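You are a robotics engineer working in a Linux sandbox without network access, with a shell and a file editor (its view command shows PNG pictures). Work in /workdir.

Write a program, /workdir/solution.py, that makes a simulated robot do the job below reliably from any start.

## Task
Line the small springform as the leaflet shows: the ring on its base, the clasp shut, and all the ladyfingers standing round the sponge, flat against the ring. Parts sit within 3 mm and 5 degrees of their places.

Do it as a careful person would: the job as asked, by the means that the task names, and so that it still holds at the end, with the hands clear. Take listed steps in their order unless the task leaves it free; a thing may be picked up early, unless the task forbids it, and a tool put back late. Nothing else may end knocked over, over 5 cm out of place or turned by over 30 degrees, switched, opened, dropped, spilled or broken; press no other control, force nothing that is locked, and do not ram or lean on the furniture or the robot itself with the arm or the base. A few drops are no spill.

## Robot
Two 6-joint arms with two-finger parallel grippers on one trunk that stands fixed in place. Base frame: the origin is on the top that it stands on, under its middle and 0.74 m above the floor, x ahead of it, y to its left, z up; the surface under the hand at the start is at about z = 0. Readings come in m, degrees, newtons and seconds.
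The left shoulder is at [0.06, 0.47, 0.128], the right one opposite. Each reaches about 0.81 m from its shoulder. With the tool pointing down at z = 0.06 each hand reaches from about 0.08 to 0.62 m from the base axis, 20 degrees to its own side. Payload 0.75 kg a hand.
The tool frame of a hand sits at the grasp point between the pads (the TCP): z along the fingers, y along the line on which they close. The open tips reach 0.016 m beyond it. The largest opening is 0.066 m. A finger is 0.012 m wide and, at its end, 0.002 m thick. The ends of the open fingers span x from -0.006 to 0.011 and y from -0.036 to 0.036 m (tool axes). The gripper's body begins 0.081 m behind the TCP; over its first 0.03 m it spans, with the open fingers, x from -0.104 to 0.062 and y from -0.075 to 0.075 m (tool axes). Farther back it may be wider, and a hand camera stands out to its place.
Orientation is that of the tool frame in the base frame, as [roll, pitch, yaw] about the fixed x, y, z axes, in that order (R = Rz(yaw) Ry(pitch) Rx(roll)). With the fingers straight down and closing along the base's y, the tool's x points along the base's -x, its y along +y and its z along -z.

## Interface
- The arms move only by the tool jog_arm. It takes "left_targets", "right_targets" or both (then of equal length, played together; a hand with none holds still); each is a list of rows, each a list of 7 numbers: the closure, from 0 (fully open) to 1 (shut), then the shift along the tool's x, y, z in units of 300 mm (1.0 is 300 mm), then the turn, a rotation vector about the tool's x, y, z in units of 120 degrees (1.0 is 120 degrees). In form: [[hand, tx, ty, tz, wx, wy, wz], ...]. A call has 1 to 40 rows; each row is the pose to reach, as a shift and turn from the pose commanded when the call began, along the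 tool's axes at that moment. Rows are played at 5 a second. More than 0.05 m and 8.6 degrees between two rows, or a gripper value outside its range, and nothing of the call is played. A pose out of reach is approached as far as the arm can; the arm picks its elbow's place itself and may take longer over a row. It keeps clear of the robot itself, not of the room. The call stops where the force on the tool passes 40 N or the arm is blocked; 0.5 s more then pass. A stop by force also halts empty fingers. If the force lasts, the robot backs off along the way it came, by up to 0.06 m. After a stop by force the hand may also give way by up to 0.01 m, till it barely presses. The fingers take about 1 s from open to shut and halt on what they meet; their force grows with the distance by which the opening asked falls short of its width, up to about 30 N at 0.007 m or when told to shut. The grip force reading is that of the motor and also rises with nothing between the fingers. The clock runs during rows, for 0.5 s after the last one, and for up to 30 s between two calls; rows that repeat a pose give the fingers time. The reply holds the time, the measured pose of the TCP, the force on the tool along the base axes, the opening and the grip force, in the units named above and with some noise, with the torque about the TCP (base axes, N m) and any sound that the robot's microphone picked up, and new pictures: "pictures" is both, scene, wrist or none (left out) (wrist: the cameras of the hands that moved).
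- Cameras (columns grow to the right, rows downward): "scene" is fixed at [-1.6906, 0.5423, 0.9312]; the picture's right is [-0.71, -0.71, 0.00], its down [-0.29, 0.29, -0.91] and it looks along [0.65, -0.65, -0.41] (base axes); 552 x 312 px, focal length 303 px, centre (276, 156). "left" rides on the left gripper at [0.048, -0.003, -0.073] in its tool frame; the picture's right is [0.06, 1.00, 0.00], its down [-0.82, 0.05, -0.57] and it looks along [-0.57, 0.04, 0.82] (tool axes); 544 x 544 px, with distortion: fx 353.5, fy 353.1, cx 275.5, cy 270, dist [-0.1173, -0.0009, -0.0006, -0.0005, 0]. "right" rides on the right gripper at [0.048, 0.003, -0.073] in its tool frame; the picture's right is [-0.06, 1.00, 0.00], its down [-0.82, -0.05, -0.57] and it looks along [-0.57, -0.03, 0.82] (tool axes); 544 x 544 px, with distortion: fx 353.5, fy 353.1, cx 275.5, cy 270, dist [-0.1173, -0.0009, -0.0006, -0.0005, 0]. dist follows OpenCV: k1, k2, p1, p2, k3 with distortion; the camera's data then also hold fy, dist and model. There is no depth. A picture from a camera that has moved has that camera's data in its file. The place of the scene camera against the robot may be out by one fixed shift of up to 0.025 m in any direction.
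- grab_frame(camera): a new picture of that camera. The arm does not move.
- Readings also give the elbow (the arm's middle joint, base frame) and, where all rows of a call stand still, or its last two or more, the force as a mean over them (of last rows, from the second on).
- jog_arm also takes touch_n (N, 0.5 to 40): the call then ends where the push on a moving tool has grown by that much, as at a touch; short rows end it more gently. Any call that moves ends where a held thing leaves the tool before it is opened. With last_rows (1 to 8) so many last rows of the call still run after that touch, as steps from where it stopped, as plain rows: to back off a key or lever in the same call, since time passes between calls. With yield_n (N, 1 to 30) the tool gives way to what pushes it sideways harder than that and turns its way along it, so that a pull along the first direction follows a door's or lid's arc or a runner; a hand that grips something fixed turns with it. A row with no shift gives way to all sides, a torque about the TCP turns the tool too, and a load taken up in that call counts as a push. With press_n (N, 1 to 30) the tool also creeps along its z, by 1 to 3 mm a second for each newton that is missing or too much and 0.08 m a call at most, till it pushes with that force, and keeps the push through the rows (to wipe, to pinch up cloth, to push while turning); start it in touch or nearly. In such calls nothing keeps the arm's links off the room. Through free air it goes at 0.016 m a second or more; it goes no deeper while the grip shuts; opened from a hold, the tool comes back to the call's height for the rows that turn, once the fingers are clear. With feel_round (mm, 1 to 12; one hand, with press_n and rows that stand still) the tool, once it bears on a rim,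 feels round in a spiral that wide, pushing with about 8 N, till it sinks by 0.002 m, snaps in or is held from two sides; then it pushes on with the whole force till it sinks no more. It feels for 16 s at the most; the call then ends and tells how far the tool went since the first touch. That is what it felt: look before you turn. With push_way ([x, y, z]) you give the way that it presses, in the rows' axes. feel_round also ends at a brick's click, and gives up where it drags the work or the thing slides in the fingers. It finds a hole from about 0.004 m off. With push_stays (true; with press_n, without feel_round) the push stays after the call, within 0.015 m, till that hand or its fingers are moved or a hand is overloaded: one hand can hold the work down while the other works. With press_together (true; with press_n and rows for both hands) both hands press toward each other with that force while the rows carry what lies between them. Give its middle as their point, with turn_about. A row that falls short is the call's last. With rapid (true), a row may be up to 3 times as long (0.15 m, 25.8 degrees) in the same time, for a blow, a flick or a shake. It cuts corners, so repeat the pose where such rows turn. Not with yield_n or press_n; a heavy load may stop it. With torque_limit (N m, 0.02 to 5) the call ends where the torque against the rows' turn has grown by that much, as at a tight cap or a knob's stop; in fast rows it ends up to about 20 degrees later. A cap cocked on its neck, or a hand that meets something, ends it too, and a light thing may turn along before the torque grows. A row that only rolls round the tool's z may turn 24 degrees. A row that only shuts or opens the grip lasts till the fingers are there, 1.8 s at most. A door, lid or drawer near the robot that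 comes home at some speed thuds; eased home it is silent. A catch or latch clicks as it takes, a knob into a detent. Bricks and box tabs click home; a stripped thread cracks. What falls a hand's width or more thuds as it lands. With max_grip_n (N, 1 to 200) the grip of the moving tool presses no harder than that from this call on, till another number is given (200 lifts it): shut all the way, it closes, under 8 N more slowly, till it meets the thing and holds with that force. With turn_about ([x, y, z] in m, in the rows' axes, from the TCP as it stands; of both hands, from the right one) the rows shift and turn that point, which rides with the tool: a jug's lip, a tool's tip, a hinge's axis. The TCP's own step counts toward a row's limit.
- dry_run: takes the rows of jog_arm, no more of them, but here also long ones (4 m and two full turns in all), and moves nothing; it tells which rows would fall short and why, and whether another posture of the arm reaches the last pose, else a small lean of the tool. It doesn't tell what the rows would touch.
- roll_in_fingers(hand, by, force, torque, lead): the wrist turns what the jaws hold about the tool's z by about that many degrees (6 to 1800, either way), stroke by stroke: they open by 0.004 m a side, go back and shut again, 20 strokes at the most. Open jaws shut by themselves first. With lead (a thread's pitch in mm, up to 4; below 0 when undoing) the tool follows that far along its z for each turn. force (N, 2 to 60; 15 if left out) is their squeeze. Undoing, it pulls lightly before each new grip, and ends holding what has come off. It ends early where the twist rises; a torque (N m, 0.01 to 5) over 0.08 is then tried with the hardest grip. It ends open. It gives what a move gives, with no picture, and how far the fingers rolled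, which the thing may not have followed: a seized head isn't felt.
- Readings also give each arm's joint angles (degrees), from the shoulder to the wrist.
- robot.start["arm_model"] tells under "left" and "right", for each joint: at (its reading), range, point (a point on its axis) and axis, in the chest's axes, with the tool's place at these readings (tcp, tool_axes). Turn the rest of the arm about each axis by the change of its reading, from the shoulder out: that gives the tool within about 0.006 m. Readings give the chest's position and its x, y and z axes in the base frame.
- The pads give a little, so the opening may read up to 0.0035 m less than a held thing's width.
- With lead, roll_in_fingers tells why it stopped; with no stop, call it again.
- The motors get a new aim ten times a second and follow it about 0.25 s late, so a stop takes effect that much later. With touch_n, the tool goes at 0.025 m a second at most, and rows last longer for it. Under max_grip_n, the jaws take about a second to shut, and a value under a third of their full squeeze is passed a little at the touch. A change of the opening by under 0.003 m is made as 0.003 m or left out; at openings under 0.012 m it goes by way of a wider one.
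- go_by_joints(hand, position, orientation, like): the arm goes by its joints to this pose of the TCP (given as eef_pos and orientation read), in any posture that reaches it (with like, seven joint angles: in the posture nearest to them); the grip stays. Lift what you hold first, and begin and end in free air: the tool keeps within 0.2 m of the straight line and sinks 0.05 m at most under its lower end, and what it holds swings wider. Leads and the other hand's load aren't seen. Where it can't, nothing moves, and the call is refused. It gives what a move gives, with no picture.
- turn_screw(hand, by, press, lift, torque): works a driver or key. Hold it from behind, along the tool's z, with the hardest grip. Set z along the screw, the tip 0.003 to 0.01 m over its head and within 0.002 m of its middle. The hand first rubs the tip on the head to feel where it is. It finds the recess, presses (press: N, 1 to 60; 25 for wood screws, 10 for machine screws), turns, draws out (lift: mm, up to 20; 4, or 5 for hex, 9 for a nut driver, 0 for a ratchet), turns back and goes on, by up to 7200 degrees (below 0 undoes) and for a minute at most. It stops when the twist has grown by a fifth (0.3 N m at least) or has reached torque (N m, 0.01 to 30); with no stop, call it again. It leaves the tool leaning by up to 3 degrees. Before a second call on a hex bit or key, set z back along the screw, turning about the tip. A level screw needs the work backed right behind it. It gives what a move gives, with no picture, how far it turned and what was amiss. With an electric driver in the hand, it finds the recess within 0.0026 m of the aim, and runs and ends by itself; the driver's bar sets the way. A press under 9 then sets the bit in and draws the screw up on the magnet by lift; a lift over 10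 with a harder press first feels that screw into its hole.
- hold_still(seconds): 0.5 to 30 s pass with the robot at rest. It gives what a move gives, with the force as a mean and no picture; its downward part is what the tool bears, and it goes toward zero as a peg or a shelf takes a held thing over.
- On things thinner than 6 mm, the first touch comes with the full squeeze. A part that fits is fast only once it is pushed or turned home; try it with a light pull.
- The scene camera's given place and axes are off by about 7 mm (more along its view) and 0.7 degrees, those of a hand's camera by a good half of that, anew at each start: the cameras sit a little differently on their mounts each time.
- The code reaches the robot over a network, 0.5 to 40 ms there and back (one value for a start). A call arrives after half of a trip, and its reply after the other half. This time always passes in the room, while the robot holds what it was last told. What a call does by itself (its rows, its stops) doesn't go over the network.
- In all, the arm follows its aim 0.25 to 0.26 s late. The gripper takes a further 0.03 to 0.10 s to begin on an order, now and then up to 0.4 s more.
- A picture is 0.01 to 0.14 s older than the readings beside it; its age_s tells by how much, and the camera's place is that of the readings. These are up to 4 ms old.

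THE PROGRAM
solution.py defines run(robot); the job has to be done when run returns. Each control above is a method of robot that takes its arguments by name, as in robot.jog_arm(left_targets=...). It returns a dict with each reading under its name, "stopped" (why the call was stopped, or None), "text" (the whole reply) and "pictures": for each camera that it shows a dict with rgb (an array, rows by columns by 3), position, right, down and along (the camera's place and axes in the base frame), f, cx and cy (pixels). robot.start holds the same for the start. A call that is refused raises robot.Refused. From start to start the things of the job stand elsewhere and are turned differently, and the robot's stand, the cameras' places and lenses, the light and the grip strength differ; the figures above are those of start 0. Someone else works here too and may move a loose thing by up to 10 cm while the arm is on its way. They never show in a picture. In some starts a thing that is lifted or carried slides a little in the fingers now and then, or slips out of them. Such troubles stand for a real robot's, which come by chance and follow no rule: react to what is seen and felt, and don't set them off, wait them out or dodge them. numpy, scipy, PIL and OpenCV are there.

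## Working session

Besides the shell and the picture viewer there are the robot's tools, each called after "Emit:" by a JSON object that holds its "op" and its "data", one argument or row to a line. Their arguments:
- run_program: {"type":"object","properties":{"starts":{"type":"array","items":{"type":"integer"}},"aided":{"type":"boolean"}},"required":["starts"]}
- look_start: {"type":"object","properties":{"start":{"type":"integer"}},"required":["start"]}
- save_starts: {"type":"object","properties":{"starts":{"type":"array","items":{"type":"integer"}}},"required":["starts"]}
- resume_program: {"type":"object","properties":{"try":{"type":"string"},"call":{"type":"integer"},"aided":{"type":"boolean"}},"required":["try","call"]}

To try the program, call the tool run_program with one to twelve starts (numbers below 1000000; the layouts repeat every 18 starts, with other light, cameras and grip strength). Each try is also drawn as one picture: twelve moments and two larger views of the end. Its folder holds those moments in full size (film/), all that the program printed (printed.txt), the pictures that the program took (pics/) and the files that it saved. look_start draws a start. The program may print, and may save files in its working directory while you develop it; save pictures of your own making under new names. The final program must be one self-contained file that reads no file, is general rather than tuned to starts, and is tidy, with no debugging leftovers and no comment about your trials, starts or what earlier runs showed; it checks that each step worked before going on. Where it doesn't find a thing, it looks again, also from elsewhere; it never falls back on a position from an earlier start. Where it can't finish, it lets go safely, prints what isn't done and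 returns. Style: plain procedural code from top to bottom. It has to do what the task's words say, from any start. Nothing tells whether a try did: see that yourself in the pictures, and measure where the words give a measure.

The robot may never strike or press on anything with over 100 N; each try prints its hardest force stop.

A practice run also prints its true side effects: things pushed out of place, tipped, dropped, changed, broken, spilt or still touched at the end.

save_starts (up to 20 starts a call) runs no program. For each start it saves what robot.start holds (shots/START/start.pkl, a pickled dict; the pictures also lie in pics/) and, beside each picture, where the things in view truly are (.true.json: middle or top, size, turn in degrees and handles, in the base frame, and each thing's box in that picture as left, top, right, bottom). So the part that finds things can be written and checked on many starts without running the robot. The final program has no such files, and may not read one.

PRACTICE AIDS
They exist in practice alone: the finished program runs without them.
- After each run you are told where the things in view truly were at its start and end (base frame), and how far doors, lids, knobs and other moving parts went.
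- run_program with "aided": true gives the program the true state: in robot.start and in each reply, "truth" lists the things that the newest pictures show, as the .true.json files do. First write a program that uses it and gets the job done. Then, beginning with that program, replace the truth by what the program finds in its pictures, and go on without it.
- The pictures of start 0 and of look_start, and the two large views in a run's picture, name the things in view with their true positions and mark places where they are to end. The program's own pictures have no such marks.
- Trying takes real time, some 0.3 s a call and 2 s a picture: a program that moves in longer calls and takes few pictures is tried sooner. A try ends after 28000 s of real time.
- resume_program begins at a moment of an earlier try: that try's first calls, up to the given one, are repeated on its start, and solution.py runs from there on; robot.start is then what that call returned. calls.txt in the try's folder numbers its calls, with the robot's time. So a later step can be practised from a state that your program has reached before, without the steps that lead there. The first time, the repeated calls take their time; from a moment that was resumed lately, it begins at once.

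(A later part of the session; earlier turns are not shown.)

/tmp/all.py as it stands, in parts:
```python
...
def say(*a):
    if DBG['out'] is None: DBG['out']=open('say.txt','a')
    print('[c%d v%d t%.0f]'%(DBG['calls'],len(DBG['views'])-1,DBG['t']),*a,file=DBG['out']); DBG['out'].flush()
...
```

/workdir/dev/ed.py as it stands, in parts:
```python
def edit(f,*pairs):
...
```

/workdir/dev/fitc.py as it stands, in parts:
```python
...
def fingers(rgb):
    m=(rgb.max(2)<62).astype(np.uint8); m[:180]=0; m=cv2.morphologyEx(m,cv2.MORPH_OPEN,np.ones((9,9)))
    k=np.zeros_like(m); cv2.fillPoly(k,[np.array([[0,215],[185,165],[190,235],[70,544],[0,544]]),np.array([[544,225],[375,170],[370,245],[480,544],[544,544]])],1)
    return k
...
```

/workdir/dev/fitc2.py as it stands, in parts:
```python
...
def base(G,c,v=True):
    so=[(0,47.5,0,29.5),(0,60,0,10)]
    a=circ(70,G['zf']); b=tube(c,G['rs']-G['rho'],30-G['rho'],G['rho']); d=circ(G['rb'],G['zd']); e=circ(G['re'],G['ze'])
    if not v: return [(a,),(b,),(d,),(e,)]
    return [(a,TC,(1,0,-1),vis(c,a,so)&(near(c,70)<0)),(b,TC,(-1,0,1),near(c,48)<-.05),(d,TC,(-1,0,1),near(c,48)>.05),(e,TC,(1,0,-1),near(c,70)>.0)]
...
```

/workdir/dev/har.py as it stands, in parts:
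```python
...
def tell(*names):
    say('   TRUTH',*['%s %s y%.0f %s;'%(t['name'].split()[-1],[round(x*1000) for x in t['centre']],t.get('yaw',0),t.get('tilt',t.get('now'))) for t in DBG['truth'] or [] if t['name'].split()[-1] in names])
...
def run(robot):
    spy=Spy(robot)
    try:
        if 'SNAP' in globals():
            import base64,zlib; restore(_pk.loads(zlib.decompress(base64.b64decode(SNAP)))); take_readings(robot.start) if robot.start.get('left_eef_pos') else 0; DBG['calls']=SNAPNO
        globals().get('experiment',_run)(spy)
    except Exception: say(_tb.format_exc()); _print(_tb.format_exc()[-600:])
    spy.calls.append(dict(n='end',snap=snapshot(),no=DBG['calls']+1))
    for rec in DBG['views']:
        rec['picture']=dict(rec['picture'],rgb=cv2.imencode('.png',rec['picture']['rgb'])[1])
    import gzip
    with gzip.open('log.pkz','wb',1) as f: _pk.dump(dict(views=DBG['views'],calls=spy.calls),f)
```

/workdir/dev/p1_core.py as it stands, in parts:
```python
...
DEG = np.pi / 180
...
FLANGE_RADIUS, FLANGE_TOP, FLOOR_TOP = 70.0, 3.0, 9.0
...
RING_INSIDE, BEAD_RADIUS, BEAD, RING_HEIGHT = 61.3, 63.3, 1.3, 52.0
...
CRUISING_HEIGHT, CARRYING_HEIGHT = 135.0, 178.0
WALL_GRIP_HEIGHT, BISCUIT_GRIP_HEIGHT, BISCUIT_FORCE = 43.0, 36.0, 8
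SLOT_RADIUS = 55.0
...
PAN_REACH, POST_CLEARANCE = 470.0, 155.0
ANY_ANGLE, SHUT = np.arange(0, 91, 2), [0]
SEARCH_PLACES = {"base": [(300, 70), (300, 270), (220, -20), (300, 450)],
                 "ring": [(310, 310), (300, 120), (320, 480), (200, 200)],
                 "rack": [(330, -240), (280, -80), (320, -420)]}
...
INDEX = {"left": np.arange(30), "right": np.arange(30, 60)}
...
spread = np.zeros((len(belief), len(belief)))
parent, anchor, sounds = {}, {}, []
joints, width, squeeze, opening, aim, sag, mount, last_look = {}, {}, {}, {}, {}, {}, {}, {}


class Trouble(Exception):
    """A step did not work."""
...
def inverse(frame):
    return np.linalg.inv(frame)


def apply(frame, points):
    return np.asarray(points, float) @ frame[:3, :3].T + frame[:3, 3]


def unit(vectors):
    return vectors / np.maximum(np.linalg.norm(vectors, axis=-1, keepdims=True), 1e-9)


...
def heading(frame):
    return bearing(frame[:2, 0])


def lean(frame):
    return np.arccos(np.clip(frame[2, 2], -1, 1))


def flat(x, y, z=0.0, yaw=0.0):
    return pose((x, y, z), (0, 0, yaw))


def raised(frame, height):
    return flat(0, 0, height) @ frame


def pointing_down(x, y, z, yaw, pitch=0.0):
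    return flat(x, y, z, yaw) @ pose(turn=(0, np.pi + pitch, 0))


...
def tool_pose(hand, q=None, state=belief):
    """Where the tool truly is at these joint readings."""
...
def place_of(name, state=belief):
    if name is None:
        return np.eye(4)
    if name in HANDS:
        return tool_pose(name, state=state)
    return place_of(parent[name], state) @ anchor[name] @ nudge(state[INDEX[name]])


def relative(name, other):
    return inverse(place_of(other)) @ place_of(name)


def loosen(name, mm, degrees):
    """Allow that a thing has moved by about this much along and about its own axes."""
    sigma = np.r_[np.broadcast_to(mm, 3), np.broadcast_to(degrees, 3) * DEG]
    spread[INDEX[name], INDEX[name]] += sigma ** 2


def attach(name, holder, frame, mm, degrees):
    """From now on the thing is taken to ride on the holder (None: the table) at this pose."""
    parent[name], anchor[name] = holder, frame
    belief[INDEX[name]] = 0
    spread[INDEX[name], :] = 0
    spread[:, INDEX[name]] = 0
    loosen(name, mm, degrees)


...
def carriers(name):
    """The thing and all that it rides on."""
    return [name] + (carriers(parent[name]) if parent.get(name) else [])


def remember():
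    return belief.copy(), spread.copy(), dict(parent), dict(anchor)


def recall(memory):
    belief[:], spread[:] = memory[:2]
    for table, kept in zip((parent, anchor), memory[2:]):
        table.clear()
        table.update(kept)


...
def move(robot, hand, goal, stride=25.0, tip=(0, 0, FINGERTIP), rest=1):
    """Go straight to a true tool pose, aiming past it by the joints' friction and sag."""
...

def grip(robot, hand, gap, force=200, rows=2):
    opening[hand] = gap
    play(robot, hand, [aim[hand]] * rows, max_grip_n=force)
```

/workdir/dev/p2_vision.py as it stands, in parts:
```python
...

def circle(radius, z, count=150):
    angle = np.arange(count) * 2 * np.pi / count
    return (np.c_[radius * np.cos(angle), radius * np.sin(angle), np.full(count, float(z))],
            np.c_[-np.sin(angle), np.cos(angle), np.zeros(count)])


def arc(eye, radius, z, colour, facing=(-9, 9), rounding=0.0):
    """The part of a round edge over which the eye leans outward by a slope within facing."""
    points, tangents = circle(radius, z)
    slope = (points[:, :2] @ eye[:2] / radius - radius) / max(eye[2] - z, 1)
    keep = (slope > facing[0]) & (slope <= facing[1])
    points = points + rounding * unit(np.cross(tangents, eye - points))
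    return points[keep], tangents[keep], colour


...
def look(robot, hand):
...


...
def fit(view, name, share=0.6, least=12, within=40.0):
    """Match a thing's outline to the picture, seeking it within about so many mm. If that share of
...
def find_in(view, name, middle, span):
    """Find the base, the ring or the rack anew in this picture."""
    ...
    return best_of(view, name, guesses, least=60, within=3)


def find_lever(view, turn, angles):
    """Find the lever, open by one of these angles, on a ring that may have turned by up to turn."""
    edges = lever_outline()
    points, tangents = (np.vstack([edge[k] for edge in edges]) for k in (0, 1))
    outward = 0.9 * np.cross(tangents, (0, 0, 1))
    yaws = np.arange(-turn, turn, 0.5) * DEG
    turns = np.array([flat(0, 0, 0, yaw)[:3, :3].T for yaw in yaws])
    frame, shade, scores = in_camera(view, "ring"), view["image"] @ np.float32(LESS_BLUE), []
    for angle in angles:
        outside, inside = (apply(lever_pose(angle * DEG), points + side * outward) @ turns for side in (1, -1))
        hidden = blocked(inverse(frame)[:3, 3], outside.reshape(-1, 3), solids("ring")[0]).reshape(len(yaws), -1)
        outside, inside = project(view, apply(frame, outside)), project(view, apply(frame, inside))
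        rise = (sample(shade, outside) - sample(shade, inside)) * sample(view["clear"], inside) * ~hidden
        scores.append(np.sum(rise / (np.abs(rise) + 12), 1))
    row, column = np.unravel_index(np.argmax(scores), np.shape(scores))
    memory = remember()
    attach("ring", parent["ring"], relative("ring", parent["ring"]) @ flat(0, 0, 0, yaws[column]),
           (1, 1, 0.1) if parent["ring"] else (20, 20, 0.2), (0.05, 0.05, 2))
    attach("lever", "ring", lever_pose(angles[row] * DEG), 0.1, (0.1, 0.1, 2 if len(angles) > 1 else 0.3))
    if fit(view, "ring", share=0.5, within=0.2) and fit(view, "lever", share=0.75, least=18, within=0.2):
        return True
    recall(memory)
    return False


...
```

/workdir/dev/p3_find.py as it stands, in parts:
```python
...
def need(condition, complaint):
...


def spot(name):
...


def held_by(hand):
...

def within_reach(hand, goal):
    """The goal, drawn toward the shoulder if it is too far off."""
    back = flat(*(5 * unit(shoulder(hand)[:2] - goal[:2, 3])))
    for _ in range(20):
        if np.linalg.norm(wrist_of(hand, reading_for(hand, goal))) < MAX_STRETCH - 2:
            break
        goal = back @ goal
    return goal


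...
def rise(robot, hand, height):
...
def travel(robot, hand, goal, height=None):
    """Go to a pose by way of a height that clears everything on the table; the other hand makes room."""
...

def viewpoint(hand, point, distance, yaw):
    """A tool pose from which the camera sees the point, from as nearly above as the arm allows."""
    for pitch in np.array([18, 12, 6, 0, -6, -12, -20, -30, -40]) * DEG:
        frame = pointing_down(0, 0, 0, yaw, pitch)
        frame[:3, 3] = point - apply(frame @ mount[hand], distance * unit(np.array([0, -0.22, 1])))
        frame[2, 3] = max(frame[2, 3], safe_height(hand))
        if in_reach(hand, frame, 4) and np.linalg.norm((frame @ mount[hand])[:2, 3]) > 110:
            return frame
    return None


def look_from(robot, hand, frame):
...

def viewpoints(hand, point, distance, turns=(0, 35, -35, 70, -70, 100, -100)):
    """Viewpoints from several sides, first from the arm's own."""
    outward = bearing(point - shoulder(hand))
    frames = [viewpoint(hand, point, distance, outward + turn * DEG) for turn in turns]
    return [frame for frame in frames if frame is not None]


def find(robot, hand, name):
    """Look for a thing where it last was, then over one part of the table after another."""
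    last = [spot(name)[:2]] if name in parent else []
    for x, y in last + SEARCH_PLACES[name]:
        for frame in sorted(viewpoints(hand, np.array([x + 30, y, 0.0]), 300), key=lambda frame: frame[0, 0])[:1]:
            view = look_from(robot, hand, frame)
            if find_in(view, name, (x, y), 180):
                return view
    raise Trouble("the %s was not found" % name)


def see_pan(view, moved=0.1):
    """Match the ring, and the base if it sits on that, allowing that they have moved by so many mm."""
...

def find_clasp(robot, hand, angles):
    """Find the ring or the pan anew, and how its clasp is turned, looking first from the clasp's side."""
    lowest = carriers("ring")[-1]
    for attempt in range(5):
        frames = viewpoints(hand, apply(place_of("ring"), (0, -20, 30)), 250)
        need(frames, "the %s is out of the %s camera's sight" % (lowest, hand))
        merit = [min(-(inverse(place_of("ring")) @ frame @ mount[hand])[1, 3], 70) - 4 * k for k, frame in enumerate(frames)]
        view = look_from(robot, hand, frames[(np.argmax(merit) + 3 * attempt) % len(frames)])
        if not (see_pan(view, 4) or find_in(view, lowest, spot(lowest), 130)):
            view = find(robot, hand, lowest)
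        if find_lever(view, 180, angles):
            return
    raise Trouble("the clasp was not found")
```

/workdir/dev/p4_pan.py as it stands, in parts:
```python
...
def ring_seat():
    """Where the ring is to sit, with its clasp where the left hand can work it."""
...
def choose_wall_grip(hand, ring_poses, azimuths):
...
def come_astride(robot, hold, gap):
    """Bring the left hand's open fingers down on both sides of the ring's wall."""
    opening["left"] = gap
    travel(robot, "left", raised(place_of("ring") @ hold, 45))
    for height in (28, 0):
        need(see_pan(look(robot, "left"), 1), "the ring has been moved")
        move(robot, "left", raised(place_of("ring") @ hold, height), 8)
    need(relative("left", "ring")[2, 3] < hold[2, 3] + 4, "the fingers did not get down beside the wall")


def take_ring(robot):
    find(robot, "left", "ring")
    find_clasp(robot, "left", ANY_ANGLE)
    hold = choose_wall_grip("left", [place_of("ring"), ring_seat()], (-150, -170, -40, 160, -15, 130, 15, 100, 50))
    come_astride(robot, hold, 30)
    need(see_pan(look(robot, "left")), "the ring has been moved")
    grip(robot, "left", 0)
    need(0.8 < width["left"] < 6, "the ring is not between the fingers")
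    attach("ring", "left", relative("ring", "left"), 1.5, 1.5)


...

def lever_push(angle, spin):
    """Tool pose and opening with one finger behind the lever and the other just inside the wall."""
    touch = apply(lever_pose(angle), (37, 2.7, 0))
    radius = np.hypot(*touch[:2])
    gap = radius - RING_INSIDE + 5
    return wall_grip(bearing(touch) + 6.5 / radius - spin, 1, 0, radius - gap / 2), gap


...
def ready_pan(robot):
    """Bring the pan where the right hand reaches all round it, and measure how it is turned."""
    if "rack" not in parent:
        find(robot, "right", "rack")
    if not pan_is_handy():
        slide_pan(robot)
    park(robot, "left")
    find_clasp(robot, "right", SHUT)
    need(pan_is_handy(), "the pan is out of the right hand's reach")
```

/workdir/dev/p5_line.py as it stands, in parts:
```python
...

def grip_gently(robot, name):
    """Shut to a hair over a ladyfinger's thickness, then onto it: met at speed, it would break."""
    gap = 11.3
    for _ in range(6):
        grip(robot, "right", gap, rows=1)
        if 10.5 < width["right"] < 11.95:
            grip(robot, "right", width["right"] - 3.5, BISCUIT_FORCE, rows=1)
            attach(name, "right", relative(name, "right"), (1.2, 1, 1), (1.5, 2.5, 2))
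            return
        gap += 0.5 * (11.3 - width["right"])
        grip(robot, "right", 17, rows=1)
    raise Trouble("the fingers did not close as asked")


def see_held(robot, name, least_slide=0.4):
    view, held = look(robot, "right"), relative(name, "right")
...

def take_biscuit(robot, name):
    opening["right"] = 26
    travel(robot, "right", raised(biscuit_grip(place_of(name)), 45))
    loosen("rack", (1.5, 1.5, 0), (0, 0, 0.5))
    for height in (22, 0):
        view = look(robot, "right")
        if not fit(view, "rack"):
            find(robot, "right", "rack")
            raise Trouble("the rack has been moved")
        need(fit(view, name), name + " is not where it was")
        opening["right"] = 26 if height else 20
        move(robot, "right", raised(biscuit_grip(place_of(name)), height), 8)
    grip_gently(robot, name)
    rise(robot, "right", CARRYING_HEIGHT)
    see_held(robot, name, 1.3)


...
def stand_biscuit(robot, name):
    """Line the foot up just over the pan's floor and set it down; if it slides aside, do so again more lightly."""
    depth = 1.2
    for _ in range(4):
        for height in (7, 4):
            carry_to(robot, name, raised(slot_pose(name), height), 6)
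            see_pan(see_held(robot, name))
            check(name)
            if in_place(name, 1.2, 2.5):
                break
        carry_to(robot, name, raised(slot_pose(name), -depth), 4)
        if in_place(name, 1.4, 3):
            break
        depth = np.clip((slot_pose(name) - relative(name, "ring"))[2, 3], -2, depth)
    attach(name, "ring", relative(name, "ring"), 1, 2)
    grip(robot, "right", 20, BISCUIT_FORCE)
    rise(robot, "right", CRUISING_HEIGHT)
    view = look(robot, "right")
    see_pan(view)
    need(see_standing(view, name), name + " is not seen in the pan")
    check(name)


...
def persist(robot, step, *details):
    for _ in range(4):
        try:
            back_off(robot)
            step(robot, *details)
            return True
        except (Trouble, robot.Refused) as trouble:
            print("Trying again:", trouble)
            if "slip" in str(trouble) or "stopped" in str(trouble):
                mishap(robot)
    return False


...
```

View /workdir/pics/a.png

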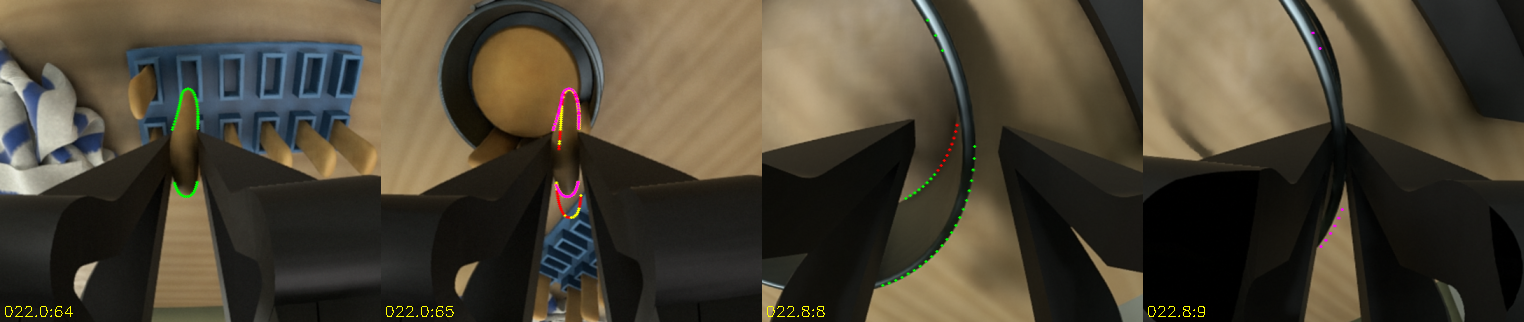

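```bash
cd /workdir/dev; mkdir -p old/c; cp p?_*.py old/c/; python3 - <<'E'
from ed import edit
edit('p1_core.py',
'WALL_GRIP_HEIGHT, BISCUIT_GRIP_HEIGHT, BISCUIT_FORCE = 43.0, 36.0, 8','WALL_GRIP_HEIGHT, BISCUIT_GRIP_HEIGHT = 43.0, 36.0',
'ANY_ANGLE, SHUT = np.arange(0, 91, 2), [0]\n','ANY_ANGLE, SHUT = np.arange(0, 91, 2), [0]\nFROM_ABOVE, ASLANT = (18, 12, 6, 0, -6, -12, -20, -30, -40), (-15, -25, -5, -40)\n',
'''parent, anchor, sounds = {}, {}, []
joints, width, squeeze, opening, aim, sag, mount, last_look = {}, {}, {}, {}, {}, {}, {}, {}
''','''parent, anchor, sounds = {}, {}, []
joints, width, squeeze, opening, aim, sag, mount, last_look, taken_at = ({} for _ in range(9))
''',
('def loosen(','def attach('),'''def loosen(name, mm, degrees, pivot=np.eye(4)):
    """Allow that a thing has moved by about this much along and about the axes of a pivot on it."""
    sigma = np.r_[np.broadcast_to(mm, 3), np.broadcast_to(degrees, 3) * DEG]
    axes = pivot[:3, :3]
    effect = np.block([[axes, np.cross(pivot[:3, 3], axes.T).T], [0 * axes, axes]]) * sigma
    spread[np.ix_(INDEX[name], INDEX[name])] += effect @ effect.T


''',
'''def grip(robot, hand, gap, force=200, rows=2):
''','''def grip(robot, hand, gap, force=200.0, rows=2):
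''')
edit('p2_vision.py',
'''def circle(radius, z, count=150):''','''def circle(radius, z, count):''',
'''    points, tangents = circle(radius, z)
''','''    points, tangents = circle(radius, z, 150 if eye[2] > 140 else 300)
''')
edit('p3_find.py',
('def viewpoint(','        frame = pointing_down(0'),'''def viewpoint(hand, point, distance, yaw, pitches):
    """A tool pose from which the camera sees the point, at the first pitch that the arm allows."""
    for pitch in np.array(pitches) * DEG:
''',
'[0, -0.22, 1]','[0, -0.25, 1]',
'turns=(0, 35, -35, 70, -70, 100, -100)):','turns=(0, 35, -35, 70, -70, 100, -100), pitches=FROM_ABOVE):',
'outward + turn * DEG) for turn in turns]','outward + turn * DEG, pitches) for turn in turns]',
'np.array([x + 30, y, 0.0]), 300)','np.array([x, y, 0.0]), 330)',
('def find_clasp(',None),'''def find_clasp(robot, hand, angles, looks=1):
    """Find the ring or the pan anew, and how its clasp is turned, from where the fingers do not hide it."""
    lowest, seen = carriers("ring")[-1], 0
    for attempt in range(4 + looks):
        frames = viewpoints(hand, apply(place_of("ring"), (0, -25 * ("lever" in parent), 30)), 220 if seen else 260)
        need(frames, "the %s is out of the %s camera's sight" % (lowest, hand))
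        toward = unit(apply(place_of("ring"), (-20, -70, 0)) - spot("ring"))
        order = np.argsort([0.06 * k - abs(frame[:3, 0] @ toward + 0.2) for k, frame in enumerate(frames)])
        view = look_from(robot, hand, frames[order[attempt % len(frames)]])
        if not (see_pan(view, 0.1 if seen else 4) or find_in(view, lowest, spot(lowest), 130)):
            view = find(robot, hand, lowest)
        seen += bool(fit(view, "lever", share=0.75, least=24) if seen else find_lever(view, angles))
        if seen == looks:
            break
    need(seen, "the clasp was not found")


def see_held(robot, name, slide=0.2):
    """Look how a thing sits in the fingers. If it is not seen there, it may have slid or swung in them."""
    hand = parent[name]
    view, memory = look(robot, hand), remember()
    need(still_holds(hand), "the %s has slipped out" % name)
    for mm, share in ((slide, 0.7), (3, 0.75), (8, 0.8), (slide, 0.5)):
        loosen(name, (mm / 2, slide / 2, mm), (slide, 2 * mm, slide), relative(hand, name))
        if fit(view, name, share):
            break
        recall(memory)
    return view


''',
'def within_reach(','''def still_holds(hand):
    return width[hand] > (0.8 if held_by(hand) == "ring" else 6.5)


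def take_hold(name, hand, frame, mm, degrees):
    """Note that the fingers have shut on a thing, which sits about so in them."""
    taken_at[hand] = tool_pose(hand)
    attach(name, hand, frame, 0.1, 0.1)
    loosen(name, mm, degrees, inverse(frame))
    need(still_holds(hand), "the %s is not between the fingers" % name)


def within_reach(''')
edit('p2_vision.py','''def find_lever(view, turn, angles):
    """Find the lever, open by one of these angles, on a ring that may have turned by up to turn."""''','''def find_lever(view, angles):
    """Find the lever, open by one of these angles, anywhere round the ring."""''','np.arange(-turn, turn, 0.5)','np.arange(-180, 180, 0.5)')
edit('p4_pan.py',
'''    travel(robot, "left", raised(place_of("ring") @ hold, 45))''','''    travel(robot, "left", place_of("ring") @ raised(hold, 45))''',
'''raised(place_of("ring") @ hold, height), 8)''','''place_of("ring") @ raised(hold, height), 8)''',
('def take_ring(','def lever_push('),'''def see_ring_on_base(robot):
    """Measure from two sides how the ring lies on or against the base."""
    attach("ring", "base", relative("ring", "base"), 7, (8, 8, 2))
    frames = viewpoints("left", spot("ring"), 250, (35, -35), ASLANT)
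    for frame in frames:
        view = look_from(robot, "left", frame)
        loosen("base", (1, 1, 0), 0)
        fit(view, "base", share=0.5)
        if not fit(view, "ring"):
            del parent["base"], parent["ring"]
            parent.pop("lever", None)
            raise Trouble("the ring is not seen on the base")


def take_ring(robot):
    if parent.get("ring") != "base":
        find(robot, "left", "ring")
        if np.linalg.norm(spot("ring") - spot("base")) < BEAD_RADIUS + FLANGE_RADIUS:
            see_ring_on_base(robot)
    find_clasp(robot, "left", ANY_ANGLE)
    hold = choose_wall_grip("left", [place_of("ring"), ring_seat()], (-150, -170, -40, 160, -15, 130, 15, 100, 50))
    come_astride(robot, hold, 30)
    need(see_pan(look(robot, "left")), "the ring has been moved")
    grip(robot, "left", 0)
    need(width["left"] < 6, "the fingers did not shut on the ring's wall")
    take_hold("ring", "left", inverse(hold), (0.4, 0.3, 1), (1, 0.7, 0.7))
    loosen("ring", 0, (0, 0, 2))
    squeeze["gentle"] = squeeze["left"] / 4


def lower_ring(robot):
    """Carry the ring over the base and lower it, looking at both after each step."""
    rise(robot, "left", WALL_GRIP_HEIGHT + 50)
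    see_held(robot, "ring")
    for height in (45, 30, 20, 11, 4, -2):
        held = relative("ring", "left")
        move(robot, "left", raised(ring_seat(), height) @ inverse(held), 15 if height > 40 else 5, held[:3, 3])
        if height > 10 and not fit(see_held(robot, "ring"), "base"):
            find(robot, "left", "base")
            raise Trouble("the base has been moved")
    grip(robot, "left", 18)
    attach("ring", "base", relative("ring", "base"), 2, 2)


def ring_is_seated():
    ring = relative("ring", "base")
    return np.linalg.norm(ring[:3, 3] - (0, 0, FLANGE_TOP)) < 2.5 and lean(ring) < 1.7 * DEG


def set_ring_on_base(robot):
    if "base" not in parent:
        find(robot, "left", "base")
    if parent.get("ring") != "left":
        take_ring(robot)
    lower_ring(robot)
    see_ring_on_base(robot)
    need(ring_is_seated(), "the ring does not sit on the base")
    sounds.clear()
    ring = relative("ring", "base")
    attach("ring", "base", flat(*ring[:2, 3], FLANGE_TOP, heading(ring)), (0.5, 0.5, 0.1), (0.05, 0.05, 2))


''',
'''    find_clasp(robot, "right", SHUT)
''','''    find_clasp(robot, "right", SHUT, looks=3)
''')
edit('p5_line.py',
('def grip_gently(','def take_biscuit('),'''def grip_gently(robot, name):
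    """Shut to a hair over a ladyfinger's thickness, then onto it: met at speed, it would break."""
    gap = 11.0
    for _ in range(6):
        grip(robot, "right", gap, rows=1)
        if abs(width["right"] - 11) < 0.8:
            grip(robot, "right", 0, squeeze["gentle"])
            take_hold(name, "right", relative(name, "right"), (0.8, 1, 0.8), (1.5, 2.5, 2))
            return
        gap += 0.5 * np.clip(11 - width["right"], -1, 1)
        grip(robot, "right", 17, rows=1)
    raise Trouble("the fingers did not close as asked")


''',
'grip(robot, "right", 20, BISCUIT_FORCE)','grip(robot, "right", 20, squeeze["gentle"])',
'''    view = look(robot, "right")
    see_pan(view)
    need(see_standing''','''    view = look(robot, "right")
    see_pan(view)
    fit(view, "lever", share=0.8, least=28)
    need(see_standing''')
E
cat > x7.py <<'E'

def mishap(robot):
    hand='left' if held_by('left') else 'right'
    if not held_by(hand) or still_holds(hand): return
    look(robot,hand); say('MISHAP',hand,width,squeeze,opening)
    p=spot(hand)*(1,1,0); attach(held_by(hand),None,flat(0,0,-200),1,1)
    for f in viewpoints(hand,p,280,(0,70,-70)): look_from(robot,hand,f); tell('ring','base','ladyfinger')
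    raise RuntimeError('dropped')
E
sed -i 's/if "slip" in str(trouble) or "stopped" in str(trouble):/if True:/' p5_line.py; sed -i 's/_print(_tb.format_exc()\[-600:\])/_print(_tb.format_exc()[-80:])/' har.py; python3 mk.py x7.py
```

```text
(no output)
```

Emit:
{"op": "run_program", "data": {
  "starts": [8,11,14,15,16,17,18,19],
  "aided": true
}}

```text
start 8: the program ran to its end; ended at 532 s after 453 calls; force stops 0; side effects: none; picture: runs/028_start8/film.png
truly, at the start (base frame, m): small pan base middle [0.317, 0.089, 0.015], turned -138.0 degrees; small pan ring middle [0.27, 0.395, 0.026], turned -74.0 degrees; ladyfinger middle [0.362, -0.295, 0.052], turned -172.0 degrees; ladyfinger middle [0.357, -0.259, 0.052], turned -172.0 degrees; ladyfinger middle [0.352, -0.224, 0.052], turned -172.0 degrees; ladyfinger middle [0.346, -0.188, 0.052], turned -172.0 degrees; ladyfinger middle [0.341, -0.153, 0.052], turned -172.0 degrees; ladyfinger middle [0.336, -0.117, 0.052], turned -172.0 degrees; ladyfinger middle [0.307, -0.303, 0.052], turned -172.0 degrees; ladyfinger middle [0.301, -0.268, 0.052], turned -172.0 degrees; ladyfinger middle [0.296, -0.232, 0.052], turned -172.0 degrees; ladyfinger middle [0.291, -0.196, 0.052], turned -172.0 degrees; ladyfinger middle [0.286, -0.161, 0.052], turned -172.0 degrees; ladyfinger middle [0.28, -0.125, 0.052], turned -172.0 degrees; striped tea towel middle [0.37, -0.43, 0.023], its own corners [[0.37, -0.462, 0.001], [0.48, -0.37, 0.009], [0.367, -0.375, 0.039], [0.214, -0.519, 0.001]], 21% lying open; springform leaflet middle [0.582, 0.024, 0.133], turned -84.0 degrees
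truly, at the end (base frame, m): small pan base middle [0.175, -0.084, 0.015], turned -141.0 degrees; small pan ring middle [0.175, -0.085, 0.029], turned -140.0 degrees; ladyfinger middle [0.144, -0.129, 0.049], turned 145.0 degrees; ladyfinger middle [0.126, -0.107, 0.049], turned 115.0 degrees; ladyfinger middle [0.12, -0.081, 0.049], turned -94.0 degrees; ladyfinger middle [0.13, -0.054, 0.049], turned -127.0 degrees; ladyfinger middle [0.151, -0.036, 0.049], turned -154.0 degrees; ladyfinger middle [0.179, -0.031, 0.049], turned 176.0 degrees; ladyfinger middle [0.206, -0.04, 0.049], turned 147.0 degrees; ladyfinger middle [0.225, -0.06, 0.049], turned 116.0 degrees; ladyfinger middle [0.229, -0.089, 0.049], turned -92.0 degrees; ladyfinger middle [0.221, -0.115, 0.049], turned -124.0 degrees; ladyfinger middle [0.199, -0.134, 0.049], turned -155.0 degrees; ladyfinger middle [0.173, -0.14, 0.049], turned 179.0 degrees; small pan clasp middle [0.14, -0.023, 0.031], turned to 0.0 degrees (shut 0.0, open 90.0); biscuit rack middle [0.316, -0.219, 0.015], turned -80.0 degrees
truly, parts that move: small pan clasp turns from 0 (shut) to 90 (open) degrees: 90 at the start, -0 to 90 on the way, 0 at the end; cream bakery box right side turns from 90 (shut) to 0 (open) degrees: 0 at the start, 0 to 0 on the way, 0 at the end
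Trying again: ladyfinger 4 is not at its place
Trying again: ladyfinger 4 is not at its place
Trying again: ladyfinger 12 is not at its place

start 11: the program ran to its end; ended at 433 s after 375 calls; force stops 0; side effects: none; picture: runs/028_start11/film.png
truly, at the start (base frame, m): small pan base middle [0.33, 0.039, 0.015], turned 135.0 degrees; small pan ring middle [0.285, 0.294, 0.026], turned -160.0 degrees; ladyfinger middle [0.328, -0.301, 0.052], turned -178.0 degrees; ladyfinger middle [0.327, -0.265, 0.052], turned -178.0 degrees; ladyfinger middle [0.325, -0.229, 0.052], turned -178.0 degrees; ladyfinger middle [0.324, -0.193, 0.052], turned -178.0 degrees; ladyfinger middle [0.322, -0.157, 0.052], turned -178.0 degrees; ladyfinger middle [0.321, -0.121, 0.052], turned -178.0 degrees; ladyfinger middle [0.272, -0.303, 0.052], turned -178.0 degrees; ladyfinger middle [0.271, -0.267, 0.052], turned -178.0 degrees; ladyfinger middle [0.269, -0.231, 0.052], turned -178.0 degrees; ladyfinger middle [0.268, -0.195, 0.052], turned -178.0 degrees; ladyfinger middle [0.266, -0.159, 0.052], turned -178.0 degrees; ladyfinger middle [0.265, -0.123, 0.052], turned -178.0 degrees; biscuit rack middle [0.297, -0.212, 0.015], turned -88.0 degrees; springform leaflet middle [0.581, 0.107, 0.133], turned -91.0 degrees
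truly, at the end (base frame, m): small pan base middle [0.158, -0.098, 0.015], turned 131.0 degrees; small pan ring middle [0.157, -0.097, 0.029], turned -139.0 degrees; ladyfinger middle [0.127, -0.142, 0.049], turned 146.0 degrees; ladyfinger middle [0.108, -0.121, 0.049], turned 116.0 degrees; ladyfinger middle [0.102, -0.094, 0.049], turned -94.0 degrees; ladyfinger middle [0.112, -0.068, 0.049], turned -123.0 degrees; ladyfinger middle [0.133, -0.048, 0.049], turned -153.0 degrees; ladyfinger middle [0.161, -0.042, 0.049], turned 176.0 degrees; ladyfinger middle [0.188, -0.052, 0.049], turned 147.0 degrees; ladyfinger middle [0.207, -0.073, 0.049], turned 117.0 degrees; ladyfinger middle [0.213, -0.1, 0.049], turned -93.0 degrees; ladyfinger middle [0.204, -0.127, 0.049], turned -122.0 degrees; ladyfinger middle [0.182, -0.147, 0.049], turned -153.0 degrees; ladyfinger middle [0.155, -0.153, 0.049], turned 177.0 degrees; small pan clasp middle [0.12, -0.036, 0.031], turned to 0.0 degrees (shut 0.0, open 90.0); biscuit rack middle [0.284, -0.228, 0.015], turned -87.0 degrees
truly, parts that move: small pan clasp turns from 0 (shut) to 90 (open) degrees: 90 at the start, -0 to 90 on the way, 0 at the end

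start 14: the program ran to its end; ended at 481 s after 391 calls; force stops 0; side effects: none; picture: runs/028_start14/film.png
truly, at the start (base frame, m): small pan base middle [0.291, 0.027, 0.015], turned 145.0 degrees; small pan ring middle [0.223, 0.345, 0.026], turned -74.0 degrees; ladyfinger middle [0.437, -0.281, 0.052], turned -154.0 degrees; ladyfinger middle [0.421, -0.248, 0.052], turned -154.0 degrees; ladyfinger middle [0.406, -0.216, 0.052], turned -154.0 degrees; ladyfinger middle [0.39, -0.184, 0.052], turned -154.0 degrees; ladyfinger middle [0.374, -0.151, 0.052], turned -154.0 degrees; ladyfinger middle [0.358, -0.119, 0.052], turned -154.0 degrees; ladyfinger middle [0.387, -0.305, 0.052], turned -154.0 degrees; ladyfinger middle [0.371, -0.273, 0.052], turned -154.0 degrees; ladyfinger middle [0.355, -0.241, 0.052], turned -154.0 degrees; ladyfinger middle [0.339, -0.208, 0.052], turned -154.0 degrees; ladyfinger middle [0.324, -0.176, 0.052], turned -154.0 degrees; ladyfinger middle [0.308, -0.144, 0.052], turned -154.0 degrees; springform leaflet middle [0.597, 0.074, 0.133], turned -90.0 degrees; biscuit rack middle [0.373, -0.212, 0.015], turned -64.0 degrees
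truly, at the end (base frame, m): small pan base middle [0.19, -0.066, 0.015], turned 144.0 degrees; small pan ring middle [0.189, -0.065, 0.029], turned -141.0 degrees; ladyfinger middle [0.159, -0.112, 0.049], turned 143.0 degrees; ladyfinger middle [0.139, -0.086, 0.049], turned 112.0 degrees; ladyfinger middle [0.135, -0.06, 0.049], turned -97.0 degrees; ladyfinger middle [0.146, -0.034, 0.049], turned -127.0 degrees; ladyfinger middle [0.168, -0.015, 0.049], turned -156.0 degrees; ladyfinger middle [0.197, -0.012, 0.049], turned 174.0 degrees; ladyfinger middle [0.223, -0.022, 0.049], turned 144.0 degrees; ladyfinger middle [0.24, -0.045, 0.049], turned 114.0 degrees; ladyfinger middle [0.244, -0.074, 0.049], turned -98.0 degrees; ladyfinger middle [0.234, -0.099, 0.049], turned -128.0 degrees; ladyfinger middle [0.213, -0.116, 0.049], turned -157.0 degrees; ladyfinger middle [0.186, -0.121, 0.049], turned 174.0 degrees; small pan clasp middle [0.156, -0.002, 0.031], turned to 0.0 degrees (shut 0.0, open 90.0); biscuit rack middle [0.372, -0.213, 0.015], turned -64.0 degrees
truly, parts that move: small pan clasp turns from 0 (shut) to 90 (open) degrees: 90 at the start, -0 to 90 on the way, 0 at the end

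start 15: the program ran to its end; ended at 427 s after 353 calls; force stops 0; side effects: none; picture: runs/028_start15/film.png
truly, at the start (base frame, m): small pan base middle [0.318, 0.032, 0.015], turned -147.0 degrees; small pan ring middle [0.272, 0.42, 0.026], turned -170.0 degrees; ladyfinger middle [0.342, -0.31, 0.052], turned 174.0 degrees; ladyfinger middle [0.346, -0.274, 0.052], turned 174.0 degrees; ladyfinger middle [0.35, -0.239, 0.052], turned 174.0 degrees; ladyfinger middle [0.353, -0.203, 0.052], turned 174.0 degrees; ladyfinger middle [0.357, -0.167, 0.052], turned 174.0 degrees; ladyfinger middle [0.361, -0.131, 0.052], turned 174.0 degrees; ladyfinger middle [0.286, -0.304, 0.052], turned 174.0 degrees; ladyfinger middle [0.29, -0.268, 0.052], turned 174.0 degrees; ladyfinger middle [0.294, -0.233, 0.052], turned 174.0 degrees; ladyfinger middle [0.298, -0.197, 0.052], turned 174.0 degrees; ladyfinger middle [0.301, -0.161, 0.052], turned 174.0 degrees; ladyfinger middle [0.305, -0.125, 0.052], turned 174.0 degrees; striped tea towel middle [0.37, -0.43, 0.023], its own corners [[0.37, -0.462, 0.001], [0.48, -0.37, 0.009], [0.367, -0.375, 0.039], [0.214, -0.519, 0.001]], 21% lying open; biscuit rack middle [0.324, -0.218, 0.015], turned -96.0 degrees
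truly, at the end (base frame, m): small pan base middle [0.181, -0.074, 0.015], turned -153.0 degrees; small pan ring middle [0.179, -0.074, 0.029], turned -139.0 degrees; ladyfinger middle [0.15, -0.12, 0.049], turned 146.0 degrees; ladyfinger middle [0.132, -0.097, 0.049], turned 115.0 degrees; ladyfinger middle [0.126, -0.071, 0.049], turned -94.0 degrees; ladyfinger middle [0.135, -0.044, 0.049], turned -124.0 degrees; ladyfinger middle [0.156, -0.025, 0.049], turned -154.0 degrees; ladyfinger middle [0.183, -0.02, 0.049], turned 177.0 degrees; ladyfinger middle [0.211, -0.028, 0.049], turned 146.0 degrees; ladyfinger middle [0.23, -0.049, 0.049], turned 116.0 degrees; ladyfinger middle [0.236, -0.078, 0.049], turned -94.0 degrees; ladyfinger middle [0.226, -0.103, 0.049], turned -123.0 degrees; ladyfinger middle [0.205, -0.123, 0.049], turned -153.0 degrees; ladyfinger middle [0.177, -0.129, 0.049], turned 176.0 degrees; small pan clasp middle [0.144, -0.012, 0.031], turned to 0.0 degrees (shut 0.0, open 90.0); biscuit rack middle [0.316, -0.227, 0.015], turned -96.0 degrees
truly, parts that move: small pan clasp turns from 0 (shut) to 90 (open) degrees: 90 at the start, -0 to 90 on the way, 0 at the end

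start 16: the program ran to its end; ended at 461 s after 375 calls; force stops 0; side effects: none; picture: runs/028_start16/film.png
truly, at the start (base frame, m): small pan base middle [0.29, 0.042, 0.015], turned -177.0 degrees; small pan ring middle [0.306, 0.253, 0.026], turned -46.0 degrees; ladyfinger middle [0.402, -0.403, 0.052], turned -168.0 degrees; ladyfinger middle [0.395, -0.368, 0.052], turned -168.0 degrees; ladyfinger middle [0.388, -0.333, 0.052], turned -168.0 degrees; ladyfinger middle [0.38, -0.297, 0.052], turned -168.0 degrees; ladyfinger middle [0.373, -0.262, 0.052], turned -168.0 degrees; ladyfinger middle [0.366, -0.227, 0.052], turned -168.0 degrees; ladyfinger middle [0.347, -0.415, 0.052], turned -168.0 degrees; ladyfinger middle [0.34, -0.379, 0.052], turned -168.0 degrees; ladyfinger middle [0.333, -0.344, 0.052], turned -168.0 degrees; ladyfinger middle [0.326, -0.309, 0.052], turned -168.0 degrees; ladyfinger middle [0.318, -0.274, 0.052], turned -168.0 degrees; ladyfinger middle [0.311, -0.238, 0.052], turned -168.0 degrees; biscuit rack middle [0.357, -0.321, 0.015], turned -78.0 degrees; striped tea towel middle [0.37, -0.53, 0.023], its own corners [[0.37, -0.562, 0.001], [0.48, -0.47, 0.009], [0.367, -0.475, 0.039], [0.214, -0.619, 0.001]], 21% lying open
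truly, at the end (base frame, m): small pan base middle [0.21, -0.076, 0.015], turned -178.0 degrees; small pan ring middle [0.211, -0.076, 0.029], turned -135.0 degrees; ladyfinger middle [0.184, -0.123, 0.049], turned 150.0 degrees; ladyfinger middle [0.163, -0.103, 0.049], turned 119.0 degrees; ladyfinger middle [0.156, -0.076, 0.049], turned -90.0 degrees; ladyfinger middle [0.163, -0.049, 0.049], turned -120.0 degrees; ladyfinger middle [0.183, -0.028, 0.049], turned -150.0 degrees; ladyfinger middle [0.21, -0.022, 0.049], turned -179.0 degrees; ladyfinger middle [0.239, -0.028, 0.049], turned 150.0 degrees; ladyfinger middle [0.258, -0.05, 0.049], turned 123.0 degrees; ladyfinger middle [0.266, -0.076, 0.049], turned -90.0 degrees; ladyfinger middle [0.259, -0.103, 0.049], turned -121.0 degrees; ladyfinger middle [0.238, -0.124, 0.049], turned -150.0 degrees; ladyfinger middle [0.21, -0.131, 0.049], turned -180.0 degrees; small pan clasp middle [0.171, -0.017, 0.031], turned to 0.0 degrees (shut 0.0, open 90.0); biscuit rack middle [0.351, -0.324, 0.015], turned -79.0 degrees
truly, parts that move: small pan clasp turns from 0 (shut) to 90 (open) degrees: 90 at the start, -0 to 90 on the way, 0 at the end

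start 17: the program ran to its end; ended at 444 s after 377 calls; force stops 0; side effects: none; picture: runs/028_start17/film.png
truly, at the start (base frame, m): small pan base middle [0.348, 0.061, 0.015], turned 143.0 degrees; small pan ring middle [0.324, 0.339, 0.026], turned -127.0 degrees; ladyfinger middle [0.308, -0.292, 0.052], turned 167.0 degrees; ladyfinger middle [0.316, -0.257, 0.052], turned 167.0 degrees; ladyfinger middle [0.324, -0.222, 0.052], turned 167.0 degrees; ladyfinger middle [0.332, -0.187, 0.052], turned 167.0 degrees; ladyfinger middle [0.34, -0.152, 0.052], turned 167.0 degrees; ladyfinger middle [0.348, -0.117, 0.052], turned 167.0 degrees; ladyfinger middle [0.253, -0.28, 0.052], turned 167.0 degrees; ladyfinger middle [0.261, -0.244, 0.052], turned 167.0 degrees; ladyfinger middle [0.269, -0.209, 0.052], turned 167.0 degrees; ladyfinger middle [0.278, -0.174, 0.052], turned 167.0 degrees; ladyfinger middle [0.286, -0.139, 0.052], turned 167.0 degrees; ladyfinger middle [0.294, -0.104, 0.052], turned 167.0 degrees; biscuit rack middle [0.301, -0.198, 0.015], turned -103.0 degrees; striped tea towel middle [0.37, -0.43, 0.023], its own corners [[0.37, -0.462, 0.001], [0.48, -0.37, 0.009], [0.367, -0.375, 0.039], [0.214, -0.519, 0.001]], 21% lying open
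truly, at the end (base frame, m): small pan base middle [0.171, -0.078, 0.015], turned 139.0 degrees; small pan ring middle [0.171, -0.077, 0.029], turned -136.0 degrees; ladyfinger middle [0.144, -0.124, 0.049], turned 149.0 degrees; ladyfinger middle [0.124, -0.104, 0.049], turned 119.0 degrees; ladyfinger middle [0.115, -0.078, 0.049], turned -92.0 degrees; ladyfinger middle [0.123, -0.051, 0.049], turned -120.0 degrees; ladyfinger middle [0.145, -0.03, 0.049], turned -150.0 degrees; ladyfinger middle [0.172, -0.022, 0.049], turned -180.0 degrees; ladyfinger middle [0.2, -0.03, 0.049], turned 151.0 degrees; ladyfinger middle [0.22, -0.05, 0.049], turned 120.0 degrees; ladyfinger middle [0.227, -0.078, 0.049], turned -91.0 degrees; ladyfinger middle [0.218, -0.104, 0.049], turned -120.0 degrees; ladyfinger middle [0.199, -0.125, 0.049], turned -149.0 degrees; ladyfinger middle [0.172, -0.133, 0.049], turned 180.0 degrees; small pan clasp middle [0.131, -0.018, 0.031], turned to 0.0 degrees (shut 0.0, open 90.0); biscuit rack middle [0.294, -0.21, 0.015], turned -103.0 degrees
truly, parts that move: small pan clasp turns from 0 (shut) to 90 (open) degrees: 90 at the start, -0 to 90 on the way, 0 at the end

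start 18: the program ran to its end; ended at 445 s after 362 calls; force stops 0; side effects: none; picture: runs/028_start18/film.png
truly, at the start (base frame, m): small pan base middle [0.344, 0.09, 0.015], turned -75.0 degrees; small pan ring middle [0.309, 0.411, 0.026], turned -70.0 degrees; ladyfinger middle [0.356, -0.295, 0.052], turned -180.0 degrees; ladyfinger middle [0.356, -0.259, 0.052], turned -180.0 degrees; ladyfinger middle [0.356, -0.223, 0.052], turned -180.0 degrees; ladyfinger middle [0.356, -0.187, 0.052], turned -180.0 degrees; ladyfinger middle [0.356, -0.151, 0.052], turned -180.0 degrees; ladyfinger middle [0.356, -0.115, 0.052], turned -180.0 degrees; ladyfinger middle [0.3, -0.295, 0.052], turned -180.0 degrees; ladyfinger middle [0.3, -0.259, 0.052], turned -180.0 degrees; ladyfinger middle [0.3, -0.223, 0.052], turned -180.0 degrees; ladyfinger middle [0.3, -0.187, 0.052], turned -180.0 degrees; ladyfinger middle [0.3, -0.151, 0.052], turned -180.0 degrees; ladyfinger middle [0.3, -0.115, 0.052], turned -180.0 degrees; striped tea towel middle [0.37, -0.43, 0.023], its own corners [[0.37, -0.462, 0.001], [0.48, -0.37, 0.009], [0.367, -0.375, 0.039], [0.214, -0.519, 0.001]], 21% lying open; springform leaflet middle [0.562, 0.09, 0.133], turned -90.0 degrees
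truly, at the end (base frame, m): small pan base middle [0.171, -0.083, 0.015], turned -78.0 degrees; small pan ring middle [0.171, -0.083, 0.029], turned -129.0 degrees; ladyfinger middle [0.15, -0.133, 0.049], turned 156.0 degrees; ladyfinger middle [0.128, -0.114, 0.049], turned 126.0 degrees; ladyfinger middle [0.116, -0.09, 0.049], turned -87.0 degrees; ladyfinger middle [0.12, -0.062, 0.049], turned -114.0 degrees; ladyfinger middle [0.137, -0.04, 0.049], turned -144.0 degrees; ladyfinger middle [0.164, -0.029, 0.049], turned -173.0 degrees; ladyfinger middle [0.193, -0.033, 0.049], turned 156.0 degrees; ladyfinger middle [0.214, -0.051, 0.049], turned 127.0 degrees; ladyfinger middle [0.227, -0.076, 0.049], turned -83.0 degrees; ladyfinger middle [0.223, -0.104, 0.049], turned -113.0 degrees; ladyfinger middle [0.204, -0.127, 0.049], turned -143.0 degrees; ladyfinger middle [0.179, -0.138, 0.049], turned -173.0 degrees; small pan clasp middle [0.125, -0.03, 0.031], turned to 0.0 degrees (shut 0.0, open 90.0); biscuit rack middle [0.323, -0.211, 0.015], turned -90.0 degrees
truly, parts that move: small pan clasp turns from 0 (shut) to 90 (open) degrees: 90 at the start, -0 to 90 on the way, 0 at the end

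start 19: the program ran to its end; ended at 459 s after 373 calls; force stops 0; side effects: none; picture: runs/028_start19/film.png
truly, at the start (base frame, m): small pan base middle [0.268, -0.04, 0.015], turned -171.0 degrees; small pan ring middle [0.251, 0.347, 0.026], turned -60.0 degrees; ladyfinger middle [0.324, -0.356, 0.052], turned 169.0 degrees; ladyfinger middle [0.331, -0.321, 0.052], turned 169.0 degrees; ladyfinger middle [0.338, -0.286, 0.052], turned 169.0 degrees; ladyfinger middle [0.344, -0.25, 0.052], turned 169.0 degrees; ladyfinger middle [0.351, -0.215, 0.052], turned 169.0 degrees; ladyfinger middle [0.358, -0.179, 0.052], turned 169.0 degrees; ladyfinger middle [0.269, -0.346, 0.052], turned 169.0 degrees; ladyfinger middle [0.276, -0.31, 0.052], turned 169.0 degrees; ladyfinger middle [0.283, -0.275, 0.052], turned 169.0 degrees; ladyfinger middle [0.289, -0.24, 0.052], turned 169.0 degrees; ladyfinger middle [0.296, -0.204, 0.052], turned 169.0 degrees; ladyfinger middle [0.303, -0.169, 0.052], turned 169.0 degrees; striped tea towel middle [0.37, -0.48, 0.023], its own corners [[0.37, -0.512, 0.001], [0.48, -0.42, 0.009], [0.367, -0.425, 0.039], [0.214, -0.569, 0.001]], 21% lying open; springform leaflet middle [0.534, -0.09, 0.133], turned -93.0 degrees
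truly, at the end (base frame, m): small pan base middle [0.201, -0.081, 0.015], turned -174.0 degrees; small pan ring middle [0.201, -0.081, 0.029], turned -146.0 degrees; ladyfinger middle [0.166, -0.122, 0.049], turned 140.0 degrees; ladyfinger middle [0.149, -0.098, 0.049], turned 108.0 degrees; ladyfinger middle [0.148, -0.07, 0.049], turned -101.0 degrees; ladyfinger middle [0.159, -0.045, 0.049], turned -132.0 degrees; ladyfinger middle [0.183, -0.029, 0.049], turned -160.0 degrees; ladyfinger middle [0.211, -0.028, 0.049], turned 168.0 degrees; ladyfinger middle [0.236, -0.04, 0.049], turned 139.0 degrees; ladyfinger middle [0.25, -0.065, 0.049], turned 108.0 degrees; ladyfinger middle [0.255, -0.092, 0.049], turned -103.0 degrees; ladyfinger middle [0.242, -0.119, 0.049], turned -133.0 degrees; ladyfinger middle [0.219, -0.133, 0.049], turned -160.0 degrees; ladyfinger middle [0.192, -0.136, 0.049], turned 169.0 degrees; small pan clasp middle [0.173, -0.016, 0.031], turned to 0.0 degrees (shut 0.0, open 90.0); biscuit rack middle [0.307, -0.272, 0.015], turned -100.0 degrees
truly, parts that move: small pan clasp turns from 0 (shut) to 90 (open) degrees: 90 at the start, -0 to 90 on the way, 0 at the end
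```

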